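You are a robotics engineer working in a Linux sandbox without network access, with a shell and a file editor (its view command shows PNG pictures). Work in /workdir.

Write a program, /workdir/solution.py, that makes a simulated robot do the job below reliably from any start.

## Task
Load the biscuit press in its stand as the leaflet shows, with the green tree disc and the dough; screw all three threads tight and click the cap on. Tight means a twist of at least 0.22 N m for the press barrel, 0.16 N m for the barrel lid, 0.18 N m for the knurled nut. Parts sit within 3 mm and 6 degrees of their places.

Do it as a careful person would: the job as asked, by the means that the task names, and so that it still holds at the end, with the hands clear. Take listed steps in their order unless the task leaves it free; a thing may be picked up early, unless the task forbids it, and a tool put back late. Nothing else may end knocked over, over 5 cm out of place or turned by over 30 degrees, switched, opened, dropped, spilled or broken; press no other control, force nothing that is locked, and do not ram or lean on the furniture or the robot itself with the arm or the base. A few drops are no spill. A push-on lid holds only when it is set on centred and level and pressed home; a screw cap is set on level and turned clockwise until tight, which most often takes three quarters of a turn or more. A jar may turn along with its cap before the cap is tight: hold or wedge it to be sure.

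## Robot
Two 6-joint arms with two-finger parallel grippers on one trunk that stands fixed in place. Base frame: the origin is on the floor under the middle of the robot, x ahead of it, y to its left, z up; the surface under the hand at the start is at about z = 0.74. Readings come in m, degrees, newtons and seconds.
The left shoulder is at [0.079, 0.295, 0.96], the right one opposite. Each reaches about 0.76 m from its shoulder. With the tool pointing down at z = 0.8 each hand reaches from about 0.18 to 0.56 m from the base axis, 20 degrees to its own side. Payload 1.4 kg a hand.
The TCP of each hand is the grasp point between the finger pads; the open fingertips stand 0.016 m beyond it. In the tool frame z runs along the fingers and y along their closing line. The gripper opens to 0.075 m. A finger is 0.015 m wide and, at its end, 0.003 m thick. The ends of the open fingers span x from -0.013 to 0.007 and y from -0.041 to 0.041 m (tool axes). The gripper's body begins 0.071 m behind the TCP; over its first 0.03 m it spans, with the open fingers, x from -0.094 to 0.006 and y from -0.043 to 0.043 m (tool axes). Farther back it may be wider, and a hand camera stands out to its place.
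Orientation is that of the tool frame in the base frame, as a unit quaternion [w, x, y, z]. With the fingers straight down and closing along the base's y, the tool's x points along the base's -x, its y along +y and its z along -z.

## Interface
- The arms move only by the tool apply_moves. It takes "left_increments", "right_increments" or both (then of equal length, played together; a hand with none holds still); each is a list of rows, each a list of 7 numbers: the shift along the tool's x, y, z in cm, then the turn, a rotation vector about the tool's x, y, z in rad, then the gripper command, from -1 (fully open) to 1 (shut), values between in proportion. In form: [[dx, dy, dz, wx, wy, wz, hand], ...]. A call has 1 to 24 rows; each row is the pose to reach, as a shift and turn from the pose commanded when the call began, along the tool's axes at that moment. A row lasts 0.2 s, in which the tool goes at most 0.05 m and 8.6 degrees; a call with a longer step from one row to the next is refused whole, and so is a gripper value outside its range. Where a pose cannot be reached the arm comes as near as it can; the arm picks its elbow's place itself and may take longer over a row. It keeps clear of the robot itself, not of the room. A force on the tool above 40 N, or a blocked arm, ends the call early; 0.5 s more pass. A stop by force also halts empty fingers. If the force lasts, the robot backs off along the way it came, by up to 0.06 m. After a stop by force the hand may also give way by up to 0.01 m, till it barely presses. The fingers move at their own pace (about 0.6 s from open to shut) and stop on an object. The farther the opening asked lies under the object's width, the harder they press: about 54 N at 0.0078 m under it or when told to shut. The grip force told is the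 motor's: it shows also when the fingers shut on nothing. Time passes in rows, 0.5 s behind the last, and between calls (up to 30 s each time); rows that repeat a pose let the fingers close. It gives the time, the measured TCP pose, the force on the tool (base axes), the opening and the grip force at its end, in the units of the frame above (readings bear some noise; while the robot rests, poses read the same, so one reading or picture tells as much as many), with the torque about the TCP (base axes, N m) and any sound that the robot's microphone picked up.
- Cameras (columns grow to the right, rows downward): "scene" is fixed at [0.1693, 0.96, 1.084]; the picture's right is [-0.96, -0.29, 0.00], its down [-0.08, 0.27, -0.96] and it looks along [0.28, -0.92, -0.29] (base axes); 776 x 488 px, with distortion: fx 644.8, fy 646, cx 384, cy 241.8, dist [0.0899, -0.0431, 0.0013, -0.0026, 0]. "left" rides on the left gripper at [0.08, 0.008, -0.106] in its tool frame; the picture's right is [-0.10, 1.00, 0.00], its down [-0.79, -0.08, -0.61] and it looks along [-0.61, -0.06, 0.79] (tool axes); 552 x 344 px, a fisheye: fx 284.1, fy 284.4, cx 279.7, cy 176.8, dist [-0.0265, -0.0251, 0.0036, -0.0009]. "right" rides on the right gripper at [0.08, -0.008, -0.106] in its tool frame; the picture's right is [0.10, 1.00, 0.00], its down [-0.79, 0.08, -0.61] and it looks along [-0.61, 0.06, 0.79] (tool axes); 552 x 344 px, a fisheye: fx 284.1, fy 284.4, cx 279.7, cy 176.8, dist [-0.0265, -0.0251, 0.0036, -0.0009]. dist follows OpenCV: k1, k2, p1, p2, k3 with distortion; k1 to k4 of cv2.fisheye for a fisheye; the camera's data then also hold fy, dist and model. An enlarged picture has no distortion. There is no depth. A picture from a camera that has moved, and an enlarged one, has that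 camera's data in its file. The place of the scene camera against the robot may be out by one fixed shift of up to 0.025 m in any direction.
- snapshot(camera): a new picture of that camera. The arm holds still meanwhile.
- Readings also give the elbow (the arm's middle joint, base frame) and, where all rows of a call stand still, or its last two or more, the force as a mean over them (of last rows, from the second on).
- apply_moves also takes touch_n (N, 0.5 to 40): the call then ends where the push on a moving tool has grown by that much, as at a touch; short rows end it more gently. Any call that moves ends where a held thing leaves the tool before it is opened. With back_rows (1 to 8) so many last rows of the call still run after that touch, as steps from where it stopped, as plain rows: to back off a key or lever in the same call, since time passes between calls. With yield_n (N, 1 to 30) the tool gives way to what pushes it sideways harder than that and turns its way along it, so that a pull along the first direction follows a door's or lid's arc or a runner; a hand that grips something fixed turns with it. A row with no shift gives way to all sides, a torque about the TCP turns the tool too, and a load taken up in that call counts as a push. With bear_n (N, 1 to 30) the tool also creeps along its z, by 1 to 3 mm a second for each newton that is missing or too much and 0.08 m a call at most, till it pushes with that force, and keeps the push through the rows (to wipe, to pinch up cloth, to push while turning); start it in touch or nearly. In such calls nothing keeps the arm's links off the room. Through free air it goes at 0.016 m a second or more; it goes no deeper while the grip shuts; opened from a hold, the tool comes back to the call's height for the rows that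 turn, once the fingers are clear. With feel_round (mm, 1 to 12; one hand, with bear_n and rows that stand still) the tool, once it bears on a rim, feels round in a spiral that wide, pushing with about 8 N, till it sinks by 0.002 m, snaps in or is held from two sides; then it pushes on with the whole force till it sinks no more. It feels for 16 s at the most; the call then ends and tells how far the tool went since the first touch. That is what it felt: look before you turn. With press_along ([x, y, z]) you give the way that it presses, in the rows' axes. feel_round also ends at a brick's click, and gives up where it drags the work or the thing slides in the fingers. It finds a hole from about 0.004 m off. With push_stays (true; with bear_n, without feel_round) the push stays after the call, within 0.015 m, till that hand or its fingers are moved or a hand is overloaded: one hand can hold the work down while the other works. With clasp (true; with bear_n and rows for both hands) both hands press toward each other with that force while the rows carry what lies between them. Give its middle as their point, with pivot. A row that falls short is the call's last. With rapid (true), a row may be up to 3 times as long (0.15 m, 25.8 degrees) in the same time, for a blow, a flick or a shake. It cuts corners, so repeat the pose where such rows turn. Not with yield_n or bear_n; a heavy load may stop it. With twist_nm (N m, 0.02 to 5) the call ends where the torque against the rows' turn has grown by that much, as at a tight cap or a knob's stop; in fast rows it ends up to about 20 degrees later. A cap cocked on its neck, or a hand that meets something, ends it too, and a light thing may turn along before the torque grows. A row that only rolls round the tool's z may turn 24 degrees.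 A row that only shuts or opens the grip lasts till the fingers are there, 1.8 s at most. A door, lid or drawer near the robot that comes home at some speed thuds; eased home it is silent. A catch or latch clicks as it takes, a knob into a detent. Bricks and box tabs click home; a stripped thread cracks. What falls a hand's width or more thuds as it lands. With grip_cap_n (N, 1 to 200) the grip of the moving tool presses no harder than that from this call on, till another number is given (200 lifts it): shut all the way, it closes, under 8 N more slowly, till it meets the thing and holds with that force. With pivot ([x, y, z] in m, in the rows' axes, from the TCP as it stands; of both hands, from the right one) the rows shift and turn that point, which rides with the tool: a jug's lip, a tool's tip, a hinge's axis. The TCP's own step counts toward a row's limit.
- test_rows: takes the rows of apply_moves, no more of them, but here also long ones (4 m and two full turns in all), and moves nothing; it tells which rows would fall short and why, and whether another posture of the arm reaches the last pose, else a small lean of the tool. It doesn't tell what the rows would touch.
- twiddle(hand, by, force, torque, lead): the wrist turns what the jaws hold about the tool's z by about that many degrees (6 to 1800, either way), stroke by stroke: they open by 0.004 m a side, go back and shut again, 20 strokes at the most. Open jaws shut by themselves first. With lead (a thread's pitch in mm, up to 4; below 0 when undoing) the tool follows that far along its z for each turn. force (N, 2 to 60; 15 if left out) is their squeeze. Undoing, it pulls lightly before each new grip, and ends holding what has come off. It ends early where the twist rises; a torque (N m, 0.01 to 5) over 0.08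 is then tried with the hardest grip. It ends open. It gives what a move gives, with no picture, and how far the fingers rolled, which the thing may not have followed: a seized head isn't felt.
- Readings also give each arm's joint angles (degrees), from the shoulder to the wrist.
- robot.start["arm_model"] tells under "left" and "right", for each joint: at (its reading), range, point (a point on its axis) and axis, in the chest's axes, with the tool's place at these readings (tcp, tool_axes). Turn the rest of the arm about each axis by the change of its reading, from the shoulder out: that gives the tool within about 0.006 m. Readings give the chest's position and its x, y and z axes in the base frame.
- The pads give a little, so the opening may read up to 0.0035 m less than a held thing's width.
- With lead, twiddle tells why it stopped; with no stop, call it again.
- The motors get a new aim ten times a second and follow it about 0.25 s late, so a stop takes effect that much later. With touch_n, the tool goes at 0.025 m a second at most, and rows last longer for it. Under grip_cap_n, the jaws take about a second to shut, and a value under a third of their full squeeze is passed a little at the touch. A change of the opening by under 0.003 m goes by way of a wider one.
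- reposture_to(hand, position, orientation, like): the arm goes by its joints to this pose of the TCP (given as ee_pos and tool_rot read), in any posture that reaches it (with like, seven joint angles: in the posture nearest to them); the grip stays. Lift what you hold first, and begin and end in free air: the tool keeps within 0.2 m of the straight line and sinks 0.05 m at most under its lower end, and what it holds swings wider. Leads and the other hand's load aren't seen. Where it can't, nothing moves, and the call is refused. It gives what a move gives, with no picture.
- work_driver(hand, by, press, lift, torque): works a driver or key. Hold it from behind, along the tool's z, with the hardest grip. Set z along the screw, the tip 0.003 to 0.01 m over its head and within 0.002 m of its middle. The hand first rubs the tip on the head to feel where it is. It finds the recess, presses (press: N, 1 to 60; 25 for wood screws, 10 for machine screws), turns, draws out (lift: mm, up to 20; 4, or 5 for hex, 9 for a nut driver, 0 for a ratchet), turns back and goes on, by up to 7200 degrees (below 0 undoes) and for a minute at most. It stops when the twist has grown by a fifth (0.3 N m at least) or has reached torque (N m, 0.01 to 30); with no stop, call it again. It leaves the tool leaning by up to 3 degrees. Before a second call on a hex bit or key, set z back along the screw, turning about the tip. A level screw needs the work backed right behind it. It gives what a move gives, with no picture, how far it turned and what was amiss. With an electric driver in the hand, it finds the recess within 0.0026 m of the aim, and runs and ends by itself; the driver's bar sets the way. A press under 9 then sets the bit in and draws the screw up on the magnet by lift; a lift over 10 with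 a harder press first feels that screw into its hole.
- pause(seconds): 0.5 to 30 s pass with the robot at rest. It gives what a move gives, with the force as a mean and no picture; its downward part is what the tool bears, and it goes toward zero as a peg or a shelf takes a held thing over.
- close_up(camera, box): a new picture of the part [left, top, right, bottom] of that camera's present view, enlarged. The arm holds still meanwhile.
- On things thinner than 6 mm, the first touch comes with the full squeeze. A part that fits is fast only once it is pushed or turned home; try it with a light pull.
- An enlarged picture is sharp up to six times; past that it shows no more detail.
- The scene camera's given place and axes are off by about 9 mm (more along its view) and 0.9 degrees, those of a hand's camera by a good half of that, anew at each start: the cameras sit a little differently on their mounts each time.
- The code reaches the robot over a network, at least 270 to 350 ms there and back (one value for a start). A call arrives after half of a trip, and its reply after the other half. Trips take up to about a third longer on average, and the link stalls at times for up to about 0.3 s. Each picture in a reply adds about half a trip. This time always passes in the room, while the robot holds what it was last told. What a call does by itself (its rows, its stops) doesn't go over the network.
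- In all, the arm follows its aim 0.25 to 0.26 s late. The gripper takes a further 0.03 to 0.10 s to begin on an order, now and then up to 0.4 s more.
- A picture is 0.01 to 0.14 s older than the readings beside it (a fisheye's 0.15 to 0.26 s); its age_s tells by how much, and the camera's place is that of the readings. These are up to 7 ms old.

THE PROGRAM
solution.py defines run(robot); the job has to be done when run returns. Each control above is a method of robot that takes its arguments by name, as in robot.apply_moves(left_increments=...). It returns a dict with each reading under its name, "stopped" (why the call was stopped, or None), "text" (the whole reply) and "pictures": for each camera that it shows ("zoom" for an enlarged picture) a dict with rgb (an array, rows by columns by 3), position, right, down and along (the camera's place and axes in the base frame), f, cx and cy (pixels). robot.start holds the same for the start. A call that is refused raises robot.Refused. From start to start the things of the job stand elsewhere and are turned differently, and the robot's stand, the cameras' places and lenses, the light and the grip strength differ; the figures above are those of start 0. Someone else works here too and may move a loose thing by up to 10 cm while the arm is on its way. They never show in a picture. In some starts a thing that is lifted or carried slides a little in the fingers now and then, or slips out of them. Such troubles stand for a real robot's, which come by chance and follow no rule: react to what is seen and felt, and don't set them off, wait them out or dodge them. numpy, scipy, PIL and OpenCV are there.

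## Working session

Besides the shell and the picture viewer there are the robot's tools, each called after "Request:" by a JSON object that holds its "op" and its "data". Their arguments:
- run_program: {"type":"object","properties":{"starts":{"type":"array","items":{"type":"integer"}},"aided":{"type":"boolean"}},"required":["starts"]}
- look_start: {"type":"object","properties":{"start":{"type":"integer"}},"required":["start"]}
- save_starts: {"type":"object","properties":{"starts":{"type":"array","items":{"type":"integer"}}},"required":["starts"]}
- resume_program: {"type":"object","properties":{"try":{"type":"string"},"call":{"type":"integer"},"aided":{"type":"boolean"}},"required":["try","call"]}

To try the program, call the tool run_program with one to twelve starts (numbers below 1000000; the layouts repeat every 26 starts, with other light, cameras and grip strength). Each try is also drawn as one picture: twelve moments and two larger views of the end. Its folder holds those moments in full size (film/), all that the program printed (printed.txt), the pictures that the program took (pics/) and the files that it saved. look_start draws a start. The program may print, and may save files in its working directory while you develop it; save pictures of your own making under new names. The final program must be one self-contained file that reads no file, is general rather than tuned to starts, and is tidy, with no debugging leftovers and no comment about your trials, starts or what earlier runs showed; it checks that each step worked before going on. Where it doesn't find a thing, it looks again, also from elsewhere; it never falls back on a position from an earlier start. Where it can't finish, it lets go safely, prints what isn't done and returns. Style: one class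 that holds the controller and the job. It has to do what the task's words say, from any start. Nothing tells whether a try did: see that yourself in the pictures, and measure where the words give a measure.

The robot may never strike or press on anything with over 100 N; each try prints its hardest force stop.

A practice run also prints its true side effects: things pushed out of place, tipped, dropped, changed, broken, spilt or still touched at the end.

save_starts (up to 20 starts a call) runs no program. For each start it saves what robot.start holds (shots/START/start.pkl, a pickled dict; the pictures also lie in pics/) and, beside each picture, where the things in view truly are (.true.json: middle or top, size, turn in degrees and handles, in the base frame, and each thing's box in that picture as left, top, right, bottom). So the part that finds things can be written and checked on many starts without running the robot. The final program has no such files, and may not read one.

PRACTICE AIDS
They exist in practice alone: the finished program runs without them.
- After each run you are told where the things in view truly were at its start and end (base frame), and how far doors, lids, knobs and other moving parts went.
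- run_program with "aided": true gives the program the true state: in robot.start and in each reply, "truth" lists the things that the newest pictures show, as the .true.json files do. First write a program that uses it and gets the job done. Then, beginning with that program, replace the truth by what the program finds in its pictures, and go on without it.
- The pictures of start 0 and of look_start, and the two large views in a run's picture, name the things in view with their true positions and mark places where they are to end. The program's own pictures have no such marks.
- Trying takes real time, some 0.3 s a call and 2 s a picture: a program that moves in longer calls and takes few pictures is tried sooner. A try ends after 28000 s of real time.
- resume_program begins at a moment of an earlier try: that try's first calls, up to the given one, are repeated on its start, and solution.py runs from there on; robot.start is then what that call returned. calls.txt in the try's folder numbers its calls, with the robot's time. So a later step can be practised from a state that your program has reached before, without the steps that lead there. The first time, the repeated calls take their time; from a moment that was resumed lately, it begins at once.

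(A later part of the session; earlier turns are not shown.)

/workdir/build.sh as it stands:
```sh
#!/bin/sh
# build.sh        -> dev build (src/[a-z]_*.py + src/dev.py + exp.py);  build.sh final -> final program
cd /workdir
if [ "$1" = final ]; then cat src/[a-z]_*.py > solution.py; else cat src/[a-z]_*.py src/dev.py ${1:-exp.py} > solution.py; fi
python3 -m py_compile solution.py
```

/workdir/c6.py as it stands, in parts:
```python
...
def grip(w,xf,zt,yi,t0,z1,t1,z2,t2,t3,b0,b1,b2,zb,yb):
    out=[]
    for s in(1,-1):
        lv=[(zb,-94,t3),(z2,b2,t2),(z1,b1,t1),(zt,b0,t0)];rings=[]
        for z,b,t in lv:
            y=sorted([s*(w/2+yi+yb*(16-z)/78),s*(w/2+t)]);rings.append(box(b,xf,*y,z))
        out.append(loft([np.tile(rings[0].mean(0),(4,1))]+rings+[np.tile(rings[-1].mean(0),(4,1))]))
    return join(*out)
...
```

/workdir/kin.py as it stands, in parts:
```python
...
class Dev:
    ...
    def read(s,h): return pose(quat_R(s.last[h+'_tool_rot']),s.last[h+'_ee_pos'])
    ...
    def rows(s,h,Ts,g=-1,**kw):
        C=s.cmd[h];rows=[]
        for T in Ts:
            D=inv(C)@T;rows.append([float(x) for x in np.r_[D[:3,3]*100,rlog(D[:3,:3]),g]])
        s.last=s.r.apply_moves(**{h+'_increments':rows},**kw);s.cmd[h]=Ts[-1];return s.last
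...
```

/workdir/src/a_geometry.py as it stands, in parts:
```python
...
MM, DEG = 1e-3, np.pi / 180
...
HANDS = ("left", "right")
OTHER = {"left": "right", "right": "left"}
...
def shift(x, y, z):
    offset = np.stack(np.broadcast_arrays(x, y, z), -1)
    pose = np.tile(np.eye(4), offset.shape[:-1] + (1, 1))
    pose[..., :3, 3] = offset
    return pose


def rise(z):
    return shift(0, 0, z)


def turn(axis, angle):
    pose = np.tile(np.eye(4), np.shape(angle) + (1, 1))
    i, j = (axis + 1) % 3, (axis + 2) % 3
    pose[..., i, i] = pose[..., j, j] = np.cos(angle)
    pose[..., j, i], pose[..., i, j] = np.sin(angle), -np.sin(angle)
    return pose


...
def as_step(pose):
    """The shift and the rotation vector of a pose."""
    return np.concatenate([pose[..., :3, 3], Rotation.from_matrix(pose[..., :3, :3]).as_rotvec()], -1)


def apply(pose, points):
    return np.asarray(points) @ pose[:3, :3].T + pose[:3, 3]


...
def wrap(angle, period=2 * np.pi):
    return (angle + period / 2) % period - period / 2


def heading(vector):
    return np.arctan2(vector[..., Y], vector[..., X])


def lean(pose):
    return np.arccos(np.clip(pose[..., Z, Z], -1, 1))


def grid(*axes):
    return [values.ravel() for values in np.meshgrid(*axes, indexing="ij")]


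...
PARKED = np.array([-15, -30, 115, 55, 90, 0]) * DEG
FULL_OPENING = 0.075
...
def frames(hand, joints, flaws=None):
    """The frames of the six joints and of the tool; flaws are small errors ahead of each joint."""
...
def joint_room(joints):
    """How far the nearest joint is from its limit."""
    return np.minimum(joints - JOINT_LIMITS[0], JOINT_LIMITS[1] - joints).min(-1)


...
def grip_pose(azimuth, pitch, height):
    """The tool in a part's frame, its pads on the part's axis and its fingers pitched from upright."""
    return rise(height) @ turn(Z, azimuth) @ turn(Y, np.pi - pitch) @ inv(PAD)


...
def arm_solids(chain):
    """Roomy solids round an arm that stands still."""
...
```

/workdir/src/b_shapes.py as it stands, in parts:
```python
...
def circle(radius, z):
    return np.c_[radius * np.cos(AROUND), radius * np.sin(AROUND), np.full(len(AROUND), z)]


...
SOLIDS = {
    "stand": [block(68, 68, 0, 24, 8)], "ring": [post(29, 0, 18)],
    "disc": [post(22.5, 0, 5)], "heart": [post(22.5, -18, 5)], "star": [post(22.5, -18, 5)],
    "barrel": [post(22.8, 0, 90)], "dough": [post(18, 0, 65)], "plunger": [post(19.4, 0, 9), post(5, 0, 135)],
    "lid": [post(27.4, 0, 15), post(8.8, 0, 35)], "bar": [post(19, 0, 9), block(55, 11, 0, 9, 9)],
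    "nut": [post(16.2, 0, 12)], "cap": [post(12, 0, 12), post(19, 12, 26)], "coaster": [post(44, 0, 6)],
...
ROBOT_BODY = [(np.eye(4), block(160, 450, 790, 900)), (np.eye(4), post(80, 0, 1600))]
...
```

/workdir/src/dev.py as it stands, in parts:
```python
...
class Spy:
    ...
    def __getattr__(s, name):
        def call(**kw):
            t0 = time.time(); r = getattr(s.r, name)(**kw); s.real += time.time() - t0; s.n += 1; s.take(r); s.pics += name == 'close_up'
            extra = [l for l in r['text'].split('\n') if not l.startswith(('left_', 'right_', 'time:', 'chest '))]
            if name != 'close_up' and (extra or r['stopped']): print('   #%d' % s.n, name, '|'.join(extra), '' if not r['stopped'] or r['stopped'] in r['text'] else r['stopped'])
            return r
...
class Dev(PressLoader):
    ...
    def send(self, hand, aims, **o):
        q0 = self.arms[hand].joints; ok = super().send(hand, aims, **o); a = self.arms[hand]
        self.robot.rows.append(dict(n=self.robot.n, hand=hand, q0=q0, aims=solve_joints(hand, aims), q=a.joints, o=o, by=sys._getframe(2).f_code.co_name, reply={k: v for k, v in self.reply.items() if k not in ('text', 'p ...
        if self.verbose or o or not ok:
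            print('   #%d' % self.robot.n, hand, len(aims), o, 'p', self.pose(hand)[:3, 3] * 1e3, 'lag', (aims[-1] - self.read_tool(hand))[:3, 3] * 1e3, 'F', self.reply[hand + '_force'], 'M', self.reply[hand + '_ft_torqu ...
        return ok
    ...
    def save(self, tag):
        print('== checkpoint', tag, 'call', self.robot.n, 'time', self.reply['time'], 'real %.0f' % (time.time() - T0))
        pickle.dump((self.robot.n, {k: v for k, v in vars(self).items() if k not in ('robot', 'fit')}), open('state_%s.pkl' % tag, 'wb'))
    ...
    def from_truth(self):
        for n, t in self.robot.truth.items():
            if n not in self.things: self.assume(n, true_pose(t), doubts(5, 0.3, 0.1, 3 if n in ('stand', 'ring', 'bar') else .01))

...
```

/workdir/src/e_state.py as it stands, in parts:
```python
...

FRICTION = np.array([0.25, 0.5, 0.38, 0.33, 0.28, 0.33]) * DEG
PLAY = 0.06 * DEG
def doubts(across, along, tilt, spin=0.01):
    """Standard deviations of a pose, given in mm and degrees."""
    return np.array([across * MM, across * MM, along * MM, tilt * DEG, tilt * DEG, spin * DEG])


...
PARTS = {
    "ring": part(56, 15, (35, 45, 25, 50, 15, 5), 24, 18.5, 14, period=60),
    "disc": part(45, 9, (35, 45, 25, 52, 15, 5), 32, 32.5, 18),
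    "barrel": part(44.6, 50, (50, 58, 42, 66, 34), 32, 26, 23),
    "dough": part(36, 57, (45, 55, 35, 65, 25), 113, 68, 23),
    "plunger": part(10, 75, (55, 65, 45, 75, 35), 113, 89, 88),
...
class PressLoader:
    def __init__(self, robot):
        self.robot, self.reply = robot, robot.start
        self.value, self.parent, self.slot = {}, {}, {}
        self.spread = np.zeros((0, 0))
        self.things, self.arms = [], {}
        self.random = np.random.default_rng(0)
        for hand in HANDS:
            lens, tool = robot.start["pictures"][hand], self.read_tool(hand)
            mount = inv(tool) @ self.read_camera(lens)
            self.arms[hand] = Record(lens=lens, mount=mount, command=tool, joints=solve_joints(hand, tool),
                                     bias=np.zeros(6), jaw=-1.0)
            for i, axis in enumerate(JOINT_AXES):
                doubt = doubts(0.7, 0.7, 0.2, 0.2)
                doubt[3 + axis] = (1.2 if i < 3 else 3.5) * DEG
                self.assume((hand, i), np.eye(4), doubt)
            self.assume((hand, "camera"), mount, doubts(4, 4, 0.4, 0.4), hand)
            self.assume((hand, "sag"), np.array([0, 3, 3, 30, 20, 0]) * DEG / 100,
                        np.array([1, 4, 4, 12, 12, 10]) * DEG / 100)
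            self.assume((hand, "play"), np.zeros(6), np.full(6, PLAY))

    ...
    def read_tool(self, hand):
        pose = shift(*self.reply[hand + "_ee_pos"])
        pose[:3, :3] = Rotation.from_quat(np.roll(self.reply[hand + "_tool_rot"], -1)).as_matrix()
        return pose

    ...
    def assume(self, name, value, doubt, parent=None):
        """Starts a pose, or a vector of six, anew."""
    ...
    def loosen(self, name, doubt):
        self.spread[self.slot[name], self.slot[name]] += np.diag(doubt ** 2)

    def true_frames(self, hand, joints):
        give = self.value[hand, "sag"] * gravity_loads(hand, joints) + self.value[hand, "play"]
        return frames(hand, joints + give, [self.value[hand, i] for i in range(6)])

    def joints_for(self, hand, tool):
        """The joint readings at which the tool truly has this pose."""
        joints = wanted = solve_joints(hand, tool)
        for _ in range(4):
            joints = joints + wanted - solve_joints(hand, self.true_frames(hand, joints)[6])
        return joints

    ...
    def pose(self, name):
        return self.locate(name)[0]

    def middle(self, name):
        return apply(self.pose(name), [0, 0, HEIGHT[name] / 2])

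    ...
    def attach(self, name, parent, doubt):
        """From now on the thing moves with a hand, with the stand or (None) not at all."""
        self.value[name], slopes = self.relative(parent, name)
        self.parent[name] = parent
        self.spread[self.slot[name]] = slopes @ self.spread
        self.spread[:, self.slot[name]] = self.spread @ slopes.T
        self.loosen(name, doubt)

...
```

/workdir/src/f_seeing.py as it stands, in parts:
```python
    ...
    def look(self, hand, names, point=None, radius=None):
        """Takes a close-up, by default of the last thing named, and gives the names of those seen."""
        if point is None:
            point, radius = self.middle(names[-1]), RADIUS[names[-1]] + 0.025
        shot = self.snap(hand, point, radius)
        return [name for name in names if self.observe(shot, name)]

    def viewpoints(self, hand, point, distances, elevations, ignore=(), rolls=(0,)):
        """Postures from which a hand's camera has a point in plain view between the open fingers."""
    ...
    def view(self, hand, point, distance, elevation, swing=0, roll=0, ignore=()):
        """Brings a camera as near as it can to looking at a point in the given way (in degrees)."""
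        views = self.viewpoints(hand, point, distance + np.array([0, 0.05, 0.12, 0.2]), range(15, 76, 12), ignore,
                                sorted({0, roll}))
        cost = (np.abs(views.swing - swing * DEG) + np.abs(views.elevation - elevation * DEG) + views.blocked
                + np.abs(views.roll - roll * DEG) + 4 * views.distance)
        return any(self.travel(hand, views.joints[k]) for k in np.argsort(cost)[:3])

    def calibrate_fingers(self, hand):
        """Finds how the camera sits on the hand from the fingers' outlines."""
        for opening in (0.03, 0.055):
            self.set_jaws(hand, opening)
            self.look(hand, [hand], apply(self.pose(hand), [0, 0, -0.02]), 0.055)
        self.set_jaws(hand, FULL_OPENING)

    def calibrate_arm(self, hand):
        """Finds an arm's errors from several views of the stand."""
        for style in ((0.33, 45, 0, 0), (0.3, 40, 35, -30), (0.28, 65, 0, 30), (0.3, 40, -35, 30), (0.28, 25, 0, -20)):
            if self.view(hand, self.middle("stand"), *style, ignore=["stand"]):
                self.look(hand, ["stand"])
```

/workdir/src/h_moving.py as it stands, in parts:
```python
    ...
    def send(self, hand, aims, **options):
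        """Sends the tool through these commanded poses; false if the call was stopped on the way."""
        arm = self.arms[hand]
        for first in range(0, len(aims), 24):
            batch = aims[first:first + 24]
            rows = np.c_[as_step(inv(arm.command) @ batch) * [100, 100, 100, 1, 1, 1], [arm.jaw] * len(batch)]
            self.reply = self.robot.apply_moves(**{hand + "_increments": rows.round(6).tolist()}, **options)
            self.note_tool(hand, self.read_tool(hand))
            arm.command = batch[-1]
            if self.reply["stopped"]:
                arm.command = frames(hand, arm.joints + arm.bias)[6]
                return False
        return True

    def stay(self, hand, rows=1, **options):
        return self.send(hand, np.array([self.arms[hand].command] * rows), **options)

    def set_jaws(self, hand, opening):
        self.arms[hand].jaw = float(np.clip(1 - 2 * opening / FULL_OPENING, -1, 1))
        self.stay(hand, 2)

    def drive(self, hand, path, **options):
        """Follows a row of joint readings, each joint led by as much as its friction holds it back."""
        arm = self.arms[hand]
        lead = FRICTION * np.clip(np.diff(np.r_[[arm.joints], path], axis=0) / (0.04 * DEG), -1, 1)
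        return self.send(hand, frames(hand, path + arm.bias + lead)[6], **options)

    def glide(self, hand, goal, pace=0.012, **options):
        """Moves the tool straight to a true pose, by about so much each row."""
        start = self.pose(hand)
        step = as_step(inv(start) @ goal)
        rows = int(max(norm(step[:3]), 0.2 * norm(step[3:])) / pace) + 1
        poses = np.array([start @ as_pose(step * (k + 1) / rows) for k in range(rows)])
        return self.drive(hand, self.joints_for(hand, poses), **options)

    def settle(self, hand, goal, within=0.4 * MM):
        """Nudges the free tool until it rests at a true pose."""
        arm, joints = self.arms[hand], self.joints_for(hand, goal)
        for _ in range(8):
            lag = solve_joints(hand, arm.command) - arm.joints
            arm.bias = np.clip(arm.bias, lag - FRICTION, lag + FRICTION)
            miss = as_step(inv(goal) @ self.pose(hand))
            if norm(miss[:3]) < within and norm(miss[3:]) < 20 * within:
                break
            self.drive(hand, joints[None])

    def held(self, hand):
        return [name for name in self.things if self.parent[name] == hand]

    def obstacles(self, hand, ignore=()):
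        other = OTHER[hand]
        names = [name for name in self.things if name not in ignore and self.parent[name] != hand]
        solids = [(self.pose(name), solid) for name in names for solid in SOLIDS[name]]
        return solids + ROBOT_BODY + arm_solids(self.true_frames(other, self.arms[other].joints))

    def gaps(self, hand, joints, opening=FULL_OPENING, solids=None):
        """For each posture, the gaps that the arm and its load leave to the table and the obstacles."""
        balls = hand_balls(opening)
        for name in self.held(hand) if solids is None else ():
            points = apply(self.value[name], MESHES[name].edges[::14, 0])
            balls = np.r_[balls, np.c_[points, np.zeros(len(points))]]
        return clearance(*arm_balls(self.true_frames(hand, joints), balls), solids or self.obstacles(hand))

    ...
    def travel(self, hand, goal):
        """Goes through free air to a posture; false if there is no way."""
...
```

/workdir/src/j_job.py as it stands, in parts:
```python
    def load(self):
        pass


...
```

```bash
cd /workdir && python3 - <<'EOF'
import pickle,numpy as np
np.set_printoptions(suppress=True,linewidth=220,precision=2)
R=pickle.load(open('runs/009_start0/rows.pkl','rb'));D=180/np.pi
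prev=None;k=0
for r in R:
    if r['hand']!='left': continue
    if prev is not None and r['by']!='set_jaws':
        print(r['n'],r['by'][:6],len(r['aims']),'dcmd',(r['aims'][-1]-prev['aims'][-1])*D,'dq',(r['q']-r['q0'])*D,'lag',(r['aims'][-1]-r['q'])*D);k+=1
    prev=r
    if k>45: break
EOF
```

```text
8 travel 11 dcmd [ 48.53  36.13  -5.8  -10.35   0.38   2.01] dq [ 48.74  35.79  -5.39 -10.6    0.29   2.2 ] lag [-0.29  0.34 -0.04 -0.28 -0.07 -0.28]
10 travel 12 dcmd [  8.45  -2.83  23.03 -27.35   6.26  72.48] dq [  7.81  -1.87  22.78 -27.4    5.91  71.79] lag [ 0.44 -0.7   0.35 -0.24  0.33  0.56]
12 travel 17 dcmd [  0.93  25.73 -44.41  37.61   3.41 -91.54] dq [  1.15  24.58 -43.86  37.27   3.38 -90.29] lag [ 0.2   0.44 -0.27  0.22  0.38 -0.59]
14 travel 8 dcmd [-20.65 -27.97  48.57 -39.81 -19.75 -55.21] dq [-20.05 -26.85  47.93 -39.45 -18.95 -55.14] lag [-0.34 -0.69  0.39 -0.12 -0.46 -0.52]
16 travel 15 dcmd [ 1.59  0.56 -5.07 -1.07 -3.   85.54] dq [ 1.12 -0.13 -4.23 -1.39 -3.12 84.96] lag [ 0.19 -0.14 -0.32  0.2  -0.45  0.17]
18 travel 8 dcmd [  1.02   3.82 -11.27  -6.46 -11.75 -32.89] dq [  0.76   3.03 -11.19  -5.92 -12.03 -32.49] lag [ 0.47  0.55 -0.25 -0.52 -0.16 -0.12]
19 glide 3 dcmd [-0.02  2.96  5.01 -7.21  0.59  0.67] dq [ 0.18  3.01  4.14 -6.81  0.23  0.05] lag [ 0.27  0.51  0.63 -0.92  0.2   0.51]
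20 settle 1 dcmd [-0.12 -0.4   0.25 -0.59 -0.56  0.18] dq [-0.18 -0.06  0.36 -0.64 -0.31  0.38] lag [ 0.34  0.16  0.52 -0.87 -0.04  0.31]
21 settle 1 dcmd [ 0.2   0.41 -0.76  0.66  0.56 -0.66] dq [ 0.52 -0.02  0.06 -0.17  0.74 -0.01] lag [ 0.02  0.59 -0.31 -0.05 -0.22 -0.34]
22 settle 1 dcmd [-0.5   0.09 -0.18  0.21 -0.56 -0.19] dq [-0.39  0.09 -0.09  0.15 -0.5  -0.49] lag [-0.09  0.59 -0.39  0.02 -0.29 -0.05]
23 settle 1 dcmd [ 0.5  -0.54 -0.08  0.06  0.24  0.66] dq [ 0.28  0.   -0.12 -0.15 -0.02  0.3 ] lag [ 0.13  0.05 -0.36  0.23 -0.02  0.31]
24 settle 1 dcmd [-0.5  -0.04  0.69  0.22  0.14 -0.34] dq [-0.31  0.02  0.05  0.07  0.    0.06] lag [-0.06 -0.01  0.28  0.38  0.12 -0.09]
25 settle 1 dcmd [ 0.5  -0.23 -0.45  0.15 -0.   -0.32] dq [ 0.32 -0.07  0.04  0.43  0.06 -0.26] lag [ 0.12 -0.17 -0.22  0.1   0.06 -0.14]
26 settle 1 dcmd [-0.5   0.8  -0.23 -0.66 -0.39  0.66] dq [-0.18  0.18 -0.18 -0.25  0.03  0.26] lag [-0.2   0.46 -0.27 -0.3  -0.36  0.25]
27 settle 1 dcmd [-0.02 -1.    0.76  0.12 -0.08 -0.66] dq [-0.12 -0.11  0.06  0.24 -0.21 -0.36] lag [-0.1  -0.43  0.43 -0.43 -0.23 -0.04]
28 settle 1 dcmd [ 0.16  1.22 -0.33 -0.44  0.5   0.6 ] dq [ 0.06  0.27  0.02 -0.92  0.21  0.18] lag [-0.    0.52  0.08  0.06  0.06  0.37]
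29 settle 1 dcmd [-0.26 -1.   -0.17  0.66 -0.56  0.06] dq [-0.07 -0.14  0.11  0.63 -0.11  0.06] lag [-0.19 -0.33 -0.2   0.09 -0.39  0.37]
30 settle 1 dcmd [ 0.31  1.   -0.26 -0.66  0.07 -0.39] dq [ 0.09  0.17 -0.09 -0.23 -0.1  -0.  ] lag [ 0.04  0.5  -0.37 -0.34 -0.22 -0.02]
31 settle 1 dcmd [-0.31 -1.   -0.01  0.66  0.46  0.04] dq [-0.19 -0.1  -0.13  0.04  0.02 -0.04] lag [-0.09 -0.4  -0.25  0.29  0.22  0.06]
32 settle 1 dcmd [0.5  0.87 0.74 0.05 0.05 0.33] dq [ 0.28  0.04  0.17 -0.09  0.08  0.21] lag [0.13 0.43 0.31 0.43 0.19 0.18]
33 settle 1 dcmd [-0.5  -0.5  -0.76  0.14 -0.48 -0.64] dq [-0.27 -0.   -0.32  0.73  0.05 -0.28] lag [-0.1  -0.07 -0.13 -0.16 -0.34 -0.19]
34 settle 1 dcmd [ 0.5   0.02  0.76 -0.66 -0.08  0.66] dq [ 0.03  0.02  0.33 -0.45 -0.49  0.05] lag [ 0.37 -0.07  0.3  -0.37  0.07  0.42]
35 settle 1 dcmd [ 0.07 -0.3  -0.76 -0.14  0.56  0.05] dq [ 0.38 -0.09 -0.04 -0.14  0.96  0.36] lag [ 0.07 -0.29 -0.42 -0.36 -0.33  0.12]
36 glide 6 dcmd [-0.5   1.61  1.52 -1.46 -0.56 -0.66] dq [-0.27  0.62  0.68 -1.3  -0.61 -0.22] lag [-0.17  0.7   0.42 -0.52 -0.27 -0.32]
37 travel 5 dcmd [ 7.78 -7.65 -1.85  4.22 23.26 21.17] dq [ 7.26 -6.52 -0.67  3.06 22.58 20.68] lag [ 0.35 -0.44 -0.76  0.65  0.4   0.17]
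38 glide 3 dcmd [-0.25  4.17  5.02 -8.09  0.01 -0.65] dq [ 0.14  2.99  4.29 -7.09  0.67 -0.03] lag [-0.04  0.75 -0.02 -0.34 -0.25 -0.45]
39 settle 1 dcmd [-0.23  0.19 -0.76  0.52 -0.56 -0.22] dq [-0.26  0.26  0.09 -0.1  -0.44 -0.26] lag [-0.02  0.68 -0.87  0.28 -0.37 -0.41]
40 settle 1 dcmd [ 0.5  -1.   -0.51  0.14  0.04  0.66] dq [ 0.26  0.1  -0.8   0.22 -0.04  0.21] lag [ 0.23 -0.42 -0.57  0.2  -0.3   0.04]
41 settle 1 dcmd [-0.5  -0.17  0.76 -0.66  0.26 -0.66] dq [-0.16  0.05 -0.14 -0.13  0.02 -0.2 ] lag [-0.11 -0.65  0.32 -0.34 -0.06 -0.42]
42 settle 1 dcmd [ 0.36 -0.23  0.44  0.58 -0.11  0.6 ] dq [ 0.26 -0.09  0.42  0.06  0.18  0.08] lag [-0.01 -0.78  0.34  0.19 -0.35  0.1 ]
43 settle 1 dcmd [-0.36 -0.14 -0.18 -0.46 -0.21 -0.6 ] dq [-0.27 -0.11  0.08 -0.05 -0.19 -0.46] lag [-0.1  -0.81  0.08 -0.22 -0.37 -0.05]
44 settle 1 dcmd [ 0.41  0.17 -0.56  0.45  0.27  0.66] dq [ 0.23 -0.03 -0.06  0.04 -0.06  0.14] lag [ 0.07 -0.61 -0.42  0.18 -0.03  0.47]
45 settle 1 dcmd [-0.41  0.42  0.34 -0.37  0.29  0.27] dq [-0.25  0.01  0.03 -0.    0.21  0.45] lag [-0.08 -0.2  -0.11 -0.18  0.04  0.29]
46 settle 1 dcmd [ 0.5  -0.17 -0.3   0.03 -0.56 -0.66] dq [ 0.44 -0.09 -0.09 -0.02 -0.05 -0.1 ] lag [-0.02 -0.29 -0.32 -0.13 -0.48 -0.27]
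47 settle 1 dcmd [-0.45  1.1  -0.08 -0.67 -0.07 -0.05] dq [-0.36  0.3  -0.01 -1.02 -0.28 -0.07] lag [-0.11  0.5  -0.39  0.21 -0.26 -0.25]
48 settle 1 dcmd [0.38 0.31 0.09 0.66 0.56 0.52] dq [ 0.25  0.49 -0.04  0.75  0.35  0.36] lag [ 0.02  0.33 -0.26  0.12 -0.05 -0.09]
49 settle 1 dcmd [-0.38 -1.    0.4  -0.66 -0.56 -0.52] dq [-0.27 -0.08  0.08 -0.28 -0.46 -0.32] lag [-0.09 -0.59  0.06 -0.26 -0.15 -0.28]
50 settle 1 dcmd [ 0.48 -0.1  -0.55  0.66  0.56  0.2 ] dq [ 0.3   0.01 -0.03 -0.08  0.25 -0.1 ] lag [ 0.09 -0.71 -0.45  0.47  0.15  0.01]
51 settle 1 dcmd [-0.48 -0.11  0.03  0.18  0.07  0.45] dq [-0.28 -0.13 -0.17  0.34  0.04  0.1 ] lag [-0.11 -0.69 -0.25  0.31  0.19  0.36]
52 settle 1 dcmd [ 0.37  0.69  0.7  -0.66 -0.   -0.47] dq [ 0.26  0.04  0.1  -0.31  0.07  0.07] lag [ 0.01 -0.05  0.34 -0.04  0.12 -0.18]
53 settle 1 dcmd [-0.37 -0.51  0.03  0.66 -0.5  -0.19] dq [-0.22 -0.06  0.03  0.2  -0.04 -0.05] lag [-0.15 -0.49  0.34  0.42 -0.34 -0.32]
54 glide 7 dcmd [ 0.22  1.58  0.77 -2.17  0.27  0.25] dq [ 0.01  0.93  0.56 -1.39 -0.02  0.02] lag [ 0.07  0.16  0.55 -0.36 -0.05 -0.09]
55 travel 5 dcmd [ 7.42 -2.76 -9.56 15.38 22.86 20.77] dq [ 7.17 -2.01 -8.31 14.54 22.28 20.38] lag [ 0.31 -0.59 -0.69  0.47  0.54  0.3 ]
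56 glide 3 dcmd [-0.3   3.96  5.01 -7.86  0.01 -0.38] dq [ 0.08  2.81  4.32 -7.45  0.49 -0.09] lag [-0.06  0.55  0.01  0.07  0.06  0.01]
57 settle 1 dcmd [-0.19  0.26 -0.76  0.66 -0.56  0.39] dq [-0.21  0.49 -0.35  0.45 -0.31  0.08] lag [-0.04  0.32 -0.41  0.28 -0.19  0.33]
58 settle 1 dcmd [ 0.5  -1.    0.45 -0.66  0.56 -0.4 ] dq [ 0.24 -0.1   0.04 -0.14  0.23 -0.04] lag [ 0.21 -0.58  0.   -0.24  0.14 -0.04]
```

```bash
cd /workdir && sed -i "s/not l.startswith(('left_', 'right_', 'time:', 'chest '))/not l.startswith(('left_', 'right_', 'time:', 'chest ', 'left joints allow', 'right joints allow'))/" src/dev.py && cat > exp.py <<'EOF'
def experiment(d):
    h='left';d.travel('right',PARKED)
    q=d.joints_for(h,shift(.42,.15,.95)@grip_pose(-.3,50*DEG,0));d.travel(h,q)
    u=np.array([1,1,-1,1,1,1.]);st=as_step(inv(frames(h,q)[6])@frames(h,q+u*1e-4)[6]);u*=1e-4/norm(st[:3])*1e-3;print('deg per mm',u/DEG,norm(st[3:])/norm(st[:3])*1e-3/DEG)
    sg=1
    for sizes in ([.1]*24,[.2]*16,[.4]*8,[.8]*4,[1.6]*2,[3.2],[3.2,0],[3.2,0,0,0],[2.4]+[.2]*6,[1.6]*4):
        q=q+sg*u*12;d.send(h,frames(h,q[None])[6]);E=[]
        for k in range(12):
            p=q+sg*np.cumsum(sizes)[:,None]*u;q=p[-1];d.send(h,frames(h,p)[6]);E.append(as_step(inv(d.arms[h].command)@d.read_tool(h))*U)
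        E=np.array(E);print(sizes[:2],len(sizes),'mean',E.mean(0),'sd',E.std(0),'dsd',np.diff(E,axis=0).std(0)/2**.5);sg=-sg
EOF
./build.sh
```

```text
(no output)
```

Request:
{"op": "run_program", "data": {"starts": [0], "aided": true}}

```text
start 0: the program ran to its end; ended at 291 s after 132 calls; force stops 0; side effects: none; picture: runs/010_start0/film.png
truly, at the start (base frame, m): filling stand middle [0.421, 0.078, 0.752], turned 164.0 degrees; disc ring middle [0.31, 0.33, 0.749], turned -86.0 degrees; tree disc middle [0.523, 0.338, 0.76], turned -80.0 degrees; chilled dough roll middle [0.489, 0.523, 0.772], turned -20.0 degrees; press plunger middle [0.366, -0.205, 0.807], turned -42.0 degrees; finger bar middle [0.523, -0.134, 0.744], turned -121.0 degrees; press barrel middle [0.377, 0.243, 0.785], turned -148.0 degrees; barrel lid middle [0.592, 0.155, 0.757], turned -73.0 degrees; knurled nut middle [0.287, -0.14, 0.746], turned -178.0 degrees; push cap middle [0.37, -0.078, 0.753], turned -21.0 degrees; heart disc middle [0.536, 0.261, 0.76], turned -80.0 degrees; disc rest middle [0.523, 0.338, 0.749], turned -80.0 degrees; star disc middle [0.51, 0.415, 0.76], turned -80.0 degrees; dough coaster middle [0.35, 0.475, 0.743], turned -90.0 degrees
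truly, at the end (base frame, m): filling stand middle [0.421, 0.078, 0.752], turned 164.0 degrees; disc ring middle [0.31, 0.33, 0.749], turned -86.0 degrees; tree disc middle [0.523, 0.338, 0.76], turned -80.0 degrees; chilled dough roll middle [0.489, 0.523, 0.772], turned -20.0 degrees; press plunger middle [0.366, -0.205, 0.807], turned -42.0 degrees; finger bar middle [0.523, -0.134, 0.744], turned -121.0 degrees; press barrel middle [0.377, 0.243, 0.785], turned -148.0 degrees; barrel lid middle [0.592, 0.155, 0.757], turned -73.0 degrees; knurled nut middle [0.287, -0.14, 0.746], turned -178.0 degrees; push cap middle [0.37, -0.078, 0.753], turned -21.0 degrees; heart disc middle [0.536, 0.261, 0.76], turned -80.0 degrees; disc rest middle [0.523, 0.338, 0.749], turned -80.0 degrees; star disc middle [0.51, 0.415, 0.76], turned -80.0 degrees; dough coaster middle [0.35, 0.475, 0.743], turned -90.0 degrees; biscuit press leaflet middle [0.779, 0.031, 0.873], turned -100.0 degrees
calls 132 pics 0 real 117 in calls 117
```

```bash
cd /workdir && cat runs/010_start0/log.txt | head -30
```

```text
deg per mm [ 0.19  0.19 -0.19  0.19  0.19  0.19] 0.1901263642314167
[0.1, 0.1] 24 mean [ 0.61  1.27 -0.98  0.13 -0.25  0.08] sd [0.64 0.35 0.27 0.1  0.13 0.15] dsd [0.53 0.3  0.27 0.1  0.14 0.17]
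[0.2, 0.2] 16 mean [ 1.26 -1.    1.59 -0.11  0.56 -0.15] sd [0.54 0.57 0.38 0.07 0.14 0.12] dsd [0.57 0.58 0.27 0.08 0.14 0.07]
[0.4, 0.4] 8 mean [ 0.52  1.29 -0.8   0.18 -0.33  0.13] sd [0.43 0.55 0.46 0.1  0.13 0.1 ] dsd [0.43 0.64 0.38 0.1  0.13 0.1 ]
[0.8, 0.8] 4 mean [ 1.07 -0.99  1.67 -0.23  0.59 -0.16] sd [0.39 0.5  0.32 0.13 0.14 0.13] dsd [0.38 0.38 0.29 0.13 0.18 0.1 ]
[1.6, 1.6] 2 mean [ 0.69  1.56 -0.68  0.18 -0.34 -0.05] sd [0.66 0.38 0.32 0.13 0.07 0.12] dsd [0.59 0.35 0.31 0.07 0.05 0.09]
[3.2] 1 mean [ 0.92 -0.77  1.43 -0.2   0.57 -0.11] sd [0.44 0.46 0.35 0.12 0.16 0.09] dsd [0.44 0.32 0.35 0.13 0.18 0.1 ]
[3.2, 0] 2 mean [ 0.36  1.65 -0.47  0.12 -0.37 -0.06] sd [0.51 0.35 0.27 0.09 0.14 0.1 ] dsd [0.53 0.38 0.25 0.07 0.15 0.06]
[3.2, 0] 4 mean [ 1.32 -0.15  0.9  -0.18  0.41 -0.13] sd [0.64 0.58 0.53 0.1  0.13 0.17] dsd [0.44 0.3  0.35 0.1  0.14 0.17]
[2.4, 0.2] 7 mean [ 0.81  1.91 -1.05  0.23 -0.37  0.03] sd [0.62 0.3  0.39 0.09 0.11 0.09] dsd [0.62 0.34 0.44 0.1  0.07 0.09]
[1.6, 1.6] 4 mean [ 1.21 -0.5   1.21 -0.14  0.55 -0.24] sd [0.47 0.38 0.42 0.1  0.11 0.13] dsd [0.54 0.39 0.35 0.12 0.12 0.13]
```

```bash
cd /workdir && cat > exp.py <<'EOF'
def experiment(d):
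    h='left';d.travel('right',PARKED)
    q=d.joints_for(h,shift(.42,.15,.95)@grip_pose(-.3,50*DEG,0));d.travel(h,q)
    u=np.array([1,1,-1,1,1,1.]);st=as_step(inv(frames(h,q)[6])@frames(h,q+u*1e-4)[6]);u*=1e-4/norm(st[:3])*1e-3
    sg=1;lag=lambda:as_step(inv(d.arms[h].command)@d.read_tool(h))*U
    for sizes in ([.05],[.1],[.2],[.4],[.8],[1.6]):
        q=q+sg*u*12;d.send(h,frames(h,q[None])[6]);E=[]
        for k in range(12):
            p=q+sg*np.cumsum(sizes)[:,None]*u;q=p[-1];d.send(h,frames(h,p)[6]);E.append(lag())
        E=np.array(E);print(sizes[:2],len(sizes),'mean',E.mean(0),'sd',E.std(0),'dsd',np.diff(E,axis=0).std(0)/2**.5);sg=-sg
    for k in range(5):
        q=q+sg*u*5;d.send(h,frames(h,q[None])[6]);a=lag();d.stay(h);b=lag();d.stay(h,10);print(a,b-a,lag()-b)
EOF
./build.sh
```

```text
(no output)
```

Request:
{"op": "run_program", "data": {"starts": [0], "aided": true}}

```text
start 0: the program ran to its end; ended at 112 s after 95 calls; force stops 0; side effects: none; picture: runs/011_start0/film.png
truly, at the start (base frame, m): filling stand middle [0.421, 0.078, 0.752], turned 164.0 degrees; disc ring middle [0.31, 0.33, 0.749], turned -86.0 degrees; tree disc middle [0.523, 0.338, 0.76], turned -80.0 degrees; chilled dough roll middle [0.489, 0.523, 0.772], turned -20.0 degrees; press plunger middle [0.366, -0.205, 0.807], turned -42.0 degrees; finger bar middle [0.523, -0.134, 0.744], turned -121.0 degrees; press barrel middle [0.377, 0.243, 0.785], turned -148.0 degrees; barrel lid middle [0.592, 0.155, 0.757], turned -73.0 degrees; knurled nut middle [0.287, -0.14, 0.746], turned -178.0 degrees; push cap middle [0.37, -0.078, 0.753], turned -21.0 degrees; heart disc middle [0.536, 0.261, 0.76], turned -80.0 degrees; disc rest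 middle [0.523, 0.338, 0.749], turned -80.0 degrees; star disc middle [0.51, 0.415, 0.76], turned -80.0 degrees; dough coaster middle [0.35, 0.475, 0.743], turned -90.0 degrees
truly, at the end (base frame, m): filling stand middle [0.421, 0.078, 0.752], turned 164.0 degrees; disc ring middle [0.31, 0.33, 0.749], turned -86.0 degrees; tree disc middle [0.523, 0.338, 0.76], turned -80.0 degrees; chilled dough roll middle [0.489, 0.523, 0.772], turned -20.0 degrees; press plunger middle [0.366, -0.205, 0.807], turned -42.0 degrees; finger bar middle [0.523, -0.134, 0.744], turned -121.0 degrees; press barrel middle [0.377, 0.243, 0.785], turned -148.0 degrees; barrel lid middle [0.592, 0.155, 0.757], turned -73.0 degrees; knurled nut middle [0.287, -0.14, 0.746], turned -178.0 degrees; push cap middle [0.37, -0.078, 0.753], turned -21.0 degrees; heart disc middle [0.536, 0.261, 0.76], turned -80.0 degrees; disc rest middle [0.523, 0.338, 0.749], turned -80.0 degrees; star disc middle [0.51, 0.415, 0.76], turned -80.0 degrees; dough coaster middle [0.35, 0.475, 0.743], turned -90.0 degrees; biscuit press leaflet middle [0.779, 0.031, 0.873], turned -100.0 degrees
calls 95 pics 0 real 48 in calls 48
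```

```bash
cd /workdir && cat runs/011_start0/log.txt | head -30
```

```text
[0.05] 1 mean [ 0.88  0.7  -1.68  0.07 -0.32  0.04] sd [0.23 0.12 0.08 0.01 0.07 0.01] dsd [0.1  0.04 0.07 0.   0.03 0.  ]
[0.1] 1 mean [ 1.61 -0.64  1.59 -0.3   0.38 -0.16] sd [0.22 0.26 0.24 0.12 0.06 0.04] dsd [0.14 0.13 0.12 0.09 0.04 0.02]
[0.2] 1 mean [ 1.08  1.64 -0.37  0.18 -0.23  0.21] sd [0.26 0.31 0.29 0.12 0.09 0.09] dsd [0.2  0.09 0.14 0.08 0.06 0.07]
[0.4] 1 mean [-0.12 -0.57  2.78 -0.01  0.46 -0.01] sd [0.57 0.51 0.51 0.14 0.15 0.07] dsd [0.36 0.34 0.35 0.08 0.09 0.04]
[0.8] 1 mean [ 0.48  2.82 -0.13  0.18 -0.22  0.12] sd [0.63 0.35 0.24 0.11 0.17 0.13] dsd [0.38 0.36 0.26 0.09 0.14 0.11]
[1.6] 1 mean [ 0.63  0.26  2.77 -0.08  0.54 -0.19] sd [0.68 0.51 0.31 0.11 0.13 0.15] dsd [0.45 0.57 0.26 0.12 0.15 0.11]
[ 0.91  2.68  1.6   0.15 -0.14  0.11] [-0.1  -0.1  -0.04  0.09 -0.17 -0.03] [-0.08 -0.   -0.06  0.    0.    0.  ]
[ 0.35  2.45  0.44  0.29 -0.27  0.14] [-0.08 -0.   -0.06  0.    0.    0.  ] [-0.17 -0.16  0.06 -0.02 -0.1   0.01]
[ 0.8   3.2   0.61  0.08 -0.44  0.2 ] [-0.12 -0.54 -0.16  0.14 -0.11  0.06] [-0.25 -0.16 -0.01  0.    0.    0.  ]
[ 0.78  2.64  1.05  0.32 -0.37  0.27] [-0.08 -0.   -0.06  0.    0.    0.  ] [-0.18 -0.16  0.05  0.1  -0.17 -0.03]
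[ 1.61  1.78  0.81  0.16 -0.51  0.27] [-0.14  0.03  0.01  0.15 -0.01  0.06] [-0.18 -0.16  0.05  0.    0.    0.  ]
```

```bash
cd /workdir && python3 - <<'EOF'
import pickle,numpy as np,cv2
D=180/np.pi
im=np.full((4*260,6*260,3),255,np.uint8);row=0
for s in (0,7):
  R=pickle.load(open(f'runs/009_start{s}/rows.pkl','rb'))
  for h in('left','right'):
    rs=[r for r in R if r['hand']==h and r['by']=='settle']
    x=np.array([r['aims'][-1]-r['q0'] for r in rs])*D;y=np.array([r['q']-r['q0'] for r in rs])*D
    for j in range(6):
        o=np.array([j*260+130,row*260+130])
        for t in(-1,-.5,0,.5,1):
            c=(0,0,0) if t==0 else (220,220,220)
            cv2.line(im,tuple(o+[int(t*100),-120]),tuple(o+[int(t*100),120]),c);cv2.line(im,tuple(o+[-120,int(t*100)]),tuple(o+[120,int(t*100)]),c)
        for a,b in zip(x[:,j],y[:,j]): cv2.circle(im,tuple((o+[a*100,-b*100]).astype(int)),2,(200,0,0),-1)
    row+=1
cv2.imwrite('v/a.png',cv2.resize(im,None,fx=.75,fy=.75,interpolation=cv2.INTER_AREA))
EOF
```

```text
(no output)
```

View /workdir/v/a.png

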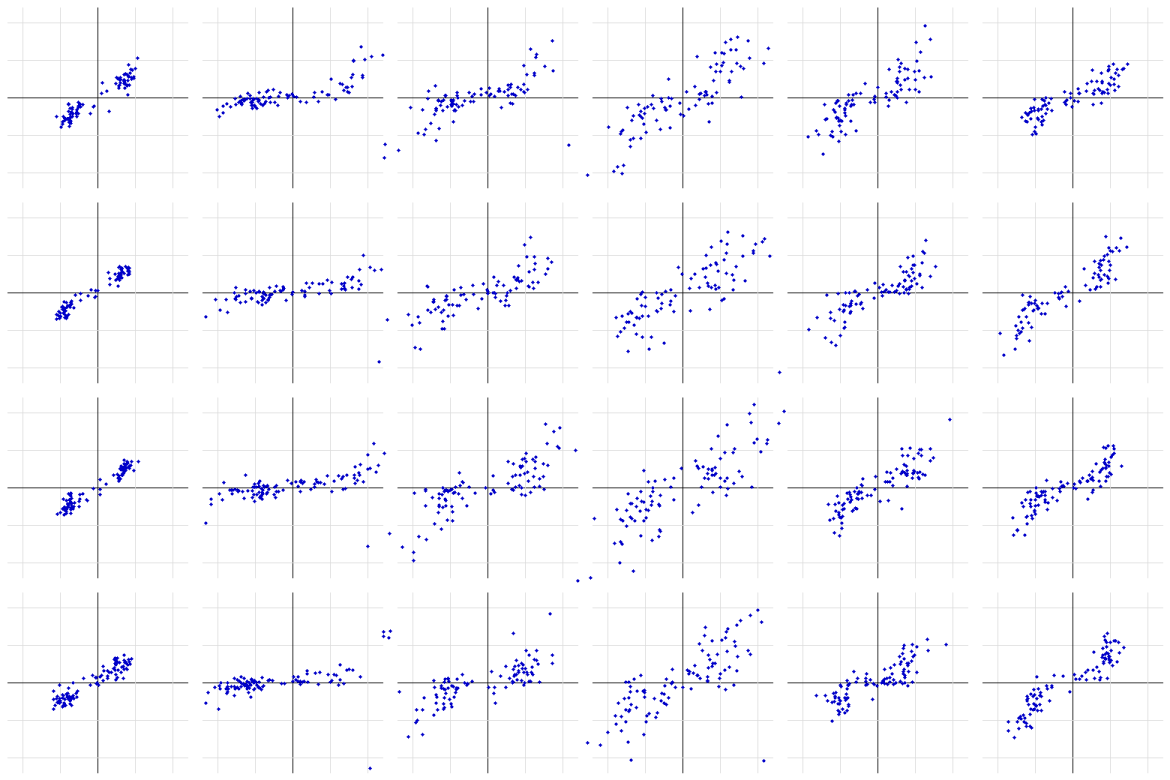

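```bash
cd /workdir && python3 - <<'EOF'
import re
s=open('src/h_moving.py').read()
s=s.replace("arm.command = frames(hand, arm.joints + arm.bias)[6]","arm.command = shift(*arm.bias) @ self.read_tool(hand)")
s=s.replace("axis=0) / (0.04 * DEG), -1, 1)","axis=0) / (0.15 * DEG), -1, 1)").replace("frames(hand, path + arm.bias + lead)[6]","shift(*arm.bias) @ frames(hand, path + lead)[6]")
a=s.index("    def settle");b=s.index("    def held")
s=s[:a]+'''    def settle(self, hand, name, goal, within=0.7 * MM):
        """Lowers the free tool until it, or the thing that it holds, rests at a true pose. Coming
        from above each time, the joints' friction always acts alike and can be made up for."""
        tool = goal @ inv(self.pose(name)) @ self.pose(hand)
        path = self.joints_for(hand, rise(np.array([6, 6, 3, 0]) * MM) @ tool)
        for gain in (0.9, 0.6, 0.5, 0.5, 0.5):
            self.drive(hand, path)
            miss = (goal - self.pose(name))[:3, 3]
            self.arms[hand].bias = np.clip(self.arms[hand].bias + gain * miss, -0.015, 0.015)
            if norm(miss * [1, 1, 0.7]) < within:
                break

'''+s[b:]
a=s.index("    def obstacles");b=s.index("    def gaps")
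s=s[:a]+'''    def solids(self, ignore=()):
        return [(self.pose(name), solid) for name in self.things if name not in ignore
                for solid in SOLIDS[name]] + ROBOT_BODY

    def obstacles(self, hand, ignore=()):
        other = self.true_frames(OTHER[hand], self.arms[OTHER[hand]].joints)
        return self.solids([*ignore, *self.held(hand)]) + arm_solids(other)

'''+s[b:]
open('src/h_moving.py','w').write(s)
s=open('src/e_state.py').read()
s=s.replace("[0.25, 0.5, 0.38, 0.33, 0.28, 0.33]","[0.15, 0.55, 0.35, 0.33, 0.25, 0.3]").replace("bias=np.zeros(6)","bias=np.zeros(3)")
open('src/e_state.py','w').write(s)
EOF
cat > src/i_handling.py <<'EOF'
    # ------------------------------------------------------------------------- handling parts

    def rate(self, hand, tools, opening, solids):
        """How cramped each tool pose is; infinite where it is out of reach or touches something."""
        joints = self.joints_for(hand, tools)
        room = joint_room(joints)
        cost = np.full(len(tools), np.inf)
        k = np.flatnonzero(room > DEG)
        gaps = self.gaps(hand, joints[k], opening, solids)
        cost[k] = (2 * (np.clip(1 - gaps / 0.025, 0, 1) ** 2).sum(-1) + np.clip(1 - room[k] / (20 * DEG), 0, 1) ** 2
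                   + 0.3 * np.cos(joints[k, 4]) ** 2 + np.where(gaps.min(-1) > 0, 0, np.inf))
        return cost

    def plan(self, name):
        """The best hand and grip to take a part from where it is to its place, or None."""
        spec, source, stand = PARTS[name], self.pose(name), self.pose("stand")
        place = stand @ turn(Z, 90 * DEG * (name == "bar"))
        rank, azimuth = grid(np.arange(len(spec.pitches)), spec.azimuths)
        grips = grip_pose(azimuth, spec.pitches[rank], spec.grip)
        alike = rank[:, None] == rank
        if spec.period:
            alike &= np.abs(wrap(azimuth[:, None] - azimuth, spec.period)) < DEG
        opening, solids, best = min(spec.width + 0.02, FULL_OPENING), self.solids([name]), None
        for hand in HANDS:
            take = sum(self.rate(hand, tools, opening, solids)
                       for tools in (source @ grips, source @ grips @ rise(-0.04), rise(0.04) @ source @ grips))
            put = sum(self.rate(hand, place @ rise(z) @ grips, opening, solids)
                      for z in (spec.entry + 0.015, spec.release + 2 * MM))
            cost = np.where(alike, take[:, None] + put + 0.3 * rank, np.inf)
            i, j = np.unravel_index(cost.argmin(), cost.shape)
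            if cost[i, j] < (best.cost if best else np.inf):
                best = Record(cost=cost[i, j], hand=hand, grip=grips[i], opening=opening,
                              yaw=heading(place[:, X]) + azimuth[j] - azimuth[i])
        return best

    def pick(self, name, plan):
        hand = plan.hand
        self.travel(OTHER[hand], PARKED)
        self.arms[hand].jaw = -1
        self.view(hand, self.middle(name), 0.25, 45, ignore=[name])
        self.look(hand, [name])
        self.travel(hand, self.joints_for(hand, self.pose(name) @ plan.grip @ rise(-0.04)))
        self.look(hand, [name])
        self.set_jaws(hand, plan.opening)
        self.glide(hand, rise(0.006) @ self.pose(name) @ plan.grip)
        self.look(hand, [name])
        self.settle(hand, hand, self.pose(name) @ plan.grip, MM)
        self.set_jaws(hand, 0)
        self.attach(name, hand, doubts(1.2, 0.7, 1.2, 2 if PARTS[name].period else 0.01))
        self.glide(hand, rise(0.04) @ self.pose(hand))
        self.look(hand, [name])

    def watch(self, hand, point):
        """Sets a hand's camera to see a point from the side while the other hand works there."""
        views = self.viewpoints(hand, point, [0.27, 0.32, 0.38, 0.45], [8, 18, 28, 40, 55], self.mounted())
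        working = heading(self.pose(OTHER[hand])[:, Z])
        cost = (np.cos(views.azimuth - working) ** 2 + np.abs(views.elevation - 25 * DEG) + views.blocked
                + 4 * views.distance)
        return any(self.travel(hand, views.joints[k]) for k in np.argsort(cost)[:3])

    def mounted(self):
        return ["stand"] + [name for name in PARTS if self.parent.get(name) == "stand"]

    def above(self, guide, height, yaw):
        """An upright pose on the axis of a thing, this high above the table."""
        axis = self.pose(guide)
        along = (self.pose("stand")[Z, 3] + height - axis[Z, 3]) / axis[Z, Z]
        return shift(*apply(axis, [0, 0, along])) @ turn(Z, yaw)

    def present(self, name, plan, guide):
        hand, spec = plan.hand, PARTS[name]
        self.travel(hand, self.joints_for(hand, self.above(guide, spec.entry + 0.015, plan.yaw) @ inv(self.value[name])))
        self.loosen(name, doubts(0.5, 0.5, 0.5, 0.5 if spec.period else 0))
        self.watch(OTHER[hand], self.pose(name)[:3, 3])
        for attempt in range(4):
            for side in (OTHER[hand], hand):
                self.look(side, list(dict.fromkeys(["stand", guide, name])), self.pose(name)[:3, 3], 0.085)
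            goal = self.above(guide, spec.entry + 3 * MM, plan.yaw)
            if norm((goal - self.pose(name))[:3, 3]) < MM:
                break
            self.settle(hand, name, goal)

    def lower(self, name, guide, height, **options):
        goal = self.above(guide, height, heading(self.pose(name)[:, X]))
        return self.glide(self.parent[name], goal @ inv(self.value[name]), 2.5 * MM, **options)

    def release(self, name):
        hand = self.parent[name]
        self.attach(name, "stand", doubts(0, 0, 0))
        self.set_jaws(hand, PARTS[name].width + 0.016)
        yaw = heading(self.value[name][:, X])
        self.assume(name, rise(PARTS[name].seat) @ turn(Z, yaw), doubts(0.6, 2, 1, 2 if PARTS[name].period else 0.01), "stand")
        self.glide(hand, self.pose(hand) @ rise(-0.045))
        self.set_jaws(hand, FULL_OPENING)
        for side in (OTHER[hand], hand):
            self.look(side, self.mounted(), self.middle(name), 0.085)

EOF
cat > exp.py <<'EOF'
def show(d,name):
    print('>>',name,'in stand',as_step(inv(d.pose('stand'))@d.pose(name)@turn(Z,-heading((inv(d.pose('stand'))@d.pose(name))[:,X])))*U,{k:d.robot.truth[name][k] for k in('centre','yaw','tilt')},d.robot.truth['stand']['centre'],d.robot.truth['stand']['yaw'])
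def experiment(d):
    d.from_truth()
    for h in HANDS: d.travel(h, PARKED)
    for h in HANDS:
        d.calibrate_fingers(h); d.calibrate_arm(h); d.travel(h, PARKED)
    d.save('cal')
    for name,guide in (('ring','stand'),('disc','ring'),('barrel','ring')):
        p=d.plan(name);print('PLAN',name,p.hand,p.cost,180-lean(p.grip)/DEG)
        d.pick(name,p);print('width',d.opening(p.hand),d.reply[p.hand+'_grip_force'],'in hand',as_step(p.grip@d.value[name])*U)
        d.present(name,p,guide);show(d,name);d.p=p;d.save(name+'_over')
        d.verbose=True;d.lower(name,guide,PARTS[name].release);d.verbose=False
        if name=='barrel':
            for h in HANDS: d.look(h,['stand','ring','barrel'])
        else: d.release(name)
        show(d,name);d.save(name)
EOF
./build.sh
```

```text
(no output)
```

Request:
{"op": "run_program", "data": {"starts": [0], "aided": true}}

```text
start 0: the program ran to its end; ended at 75 s after 41 calls; force stops 0; side effects: none; picture: runs/012_start0/film.png
truly, at the start (base frame, m): filling stand middle [0.421, 0.078, 0.752], turned 164.0 degrees; disc ring middle [0.31, 0.33, 0.749], turned -86.0 degrees; tree disc middle [0.523, 0.338, 0.76], turned -80.0 degrees; chilled dough roll middle [0.489, 0.523, 0.772], turned -20.0 degrees; press plunger middle [0.366, -0.205, 0.807], turned -42.0 degrees; finger bar middle [0.523, -0.134, 0.744], turned -121.0 degrees; press barrel middle [0.377, 0.243, 0.785], turned -148.0 degrees; barrel lid middle [0.592, 0.155, 0.757], turned -73.0 degrees; knurled nut middle [0.287, -0.14, 0.746], turned -178.0 degrees; push cap middle [0.37, -0.078, 0.753], turned -21.0 degrees; heart disc middle [0.536, 0.261, 0.76], turned -80.0 degrees; disc rest middle [0.523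, 0.338, 0.749], turned -80.0 degrees; star disc middle [0.51, 0.415, 0.76], turned -80.0 degrees; dough coaster middle [0.35, 0.475, 0.743], turned -90.0 degrees
truly, at the end (base frame, m): filling stand middle [0.421, 0.078, 0.752], turned 164.0 degrees; disc ring middle [0.31, 0.33, 0.749], turned -86.0 degrees; tree disc middle [0.523, 0.338, 0.76], turned -80.0 degrees; chilled dough roll middle [0.489, 0.523, 0.772], turned -20.0 degrees; press plunger middle [0.366, -0.205, 0.807], turned -42.0 degrees; finger bar middle [0.523, -0.134, 0.744], turned -121.0 degrees; press barrel middle [0.377, 0.243, 0.785], turned -148.0 degrees; barrel lid middle [0.592, 0.155, 0.757], turned -73.0 degrees; knurled nut middle [0.287, -0.14, 0.746], turned -178.0 degrees; push cap middle [0.37, -0.078, 0.753], turned -21.0 degrees; dough coaster middle [0.35, 0.475, 0.743], turned -90.0 degrees; star disc middle [0.51, 0.415, 0.76], turned -80.0 degrees; disc rest middle [0.523, 0.338, 0.749], turned -80.0 degrees; heart disc middle [0.536, 0.261, 0.76], turned -80.0 degrees
^^^^^^^^^^^^^^^^^^^^^^^^^^
  File "solution.py", line 951, in call
    t0 = time.time(); r = getattr(s.r, name)(**kw); s.real += time.time() - t0; s.n += 1; s.take(r); s.pics += name == 'close_up'
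                          ~~~~~~~~~~~~~~~~~~^^^^^^
           ~~~~~~~~~~~~^^
Refused: row 1 steps farther than a row can; nothing moved

calls 40 pics 16 real 52 in calls 49
```

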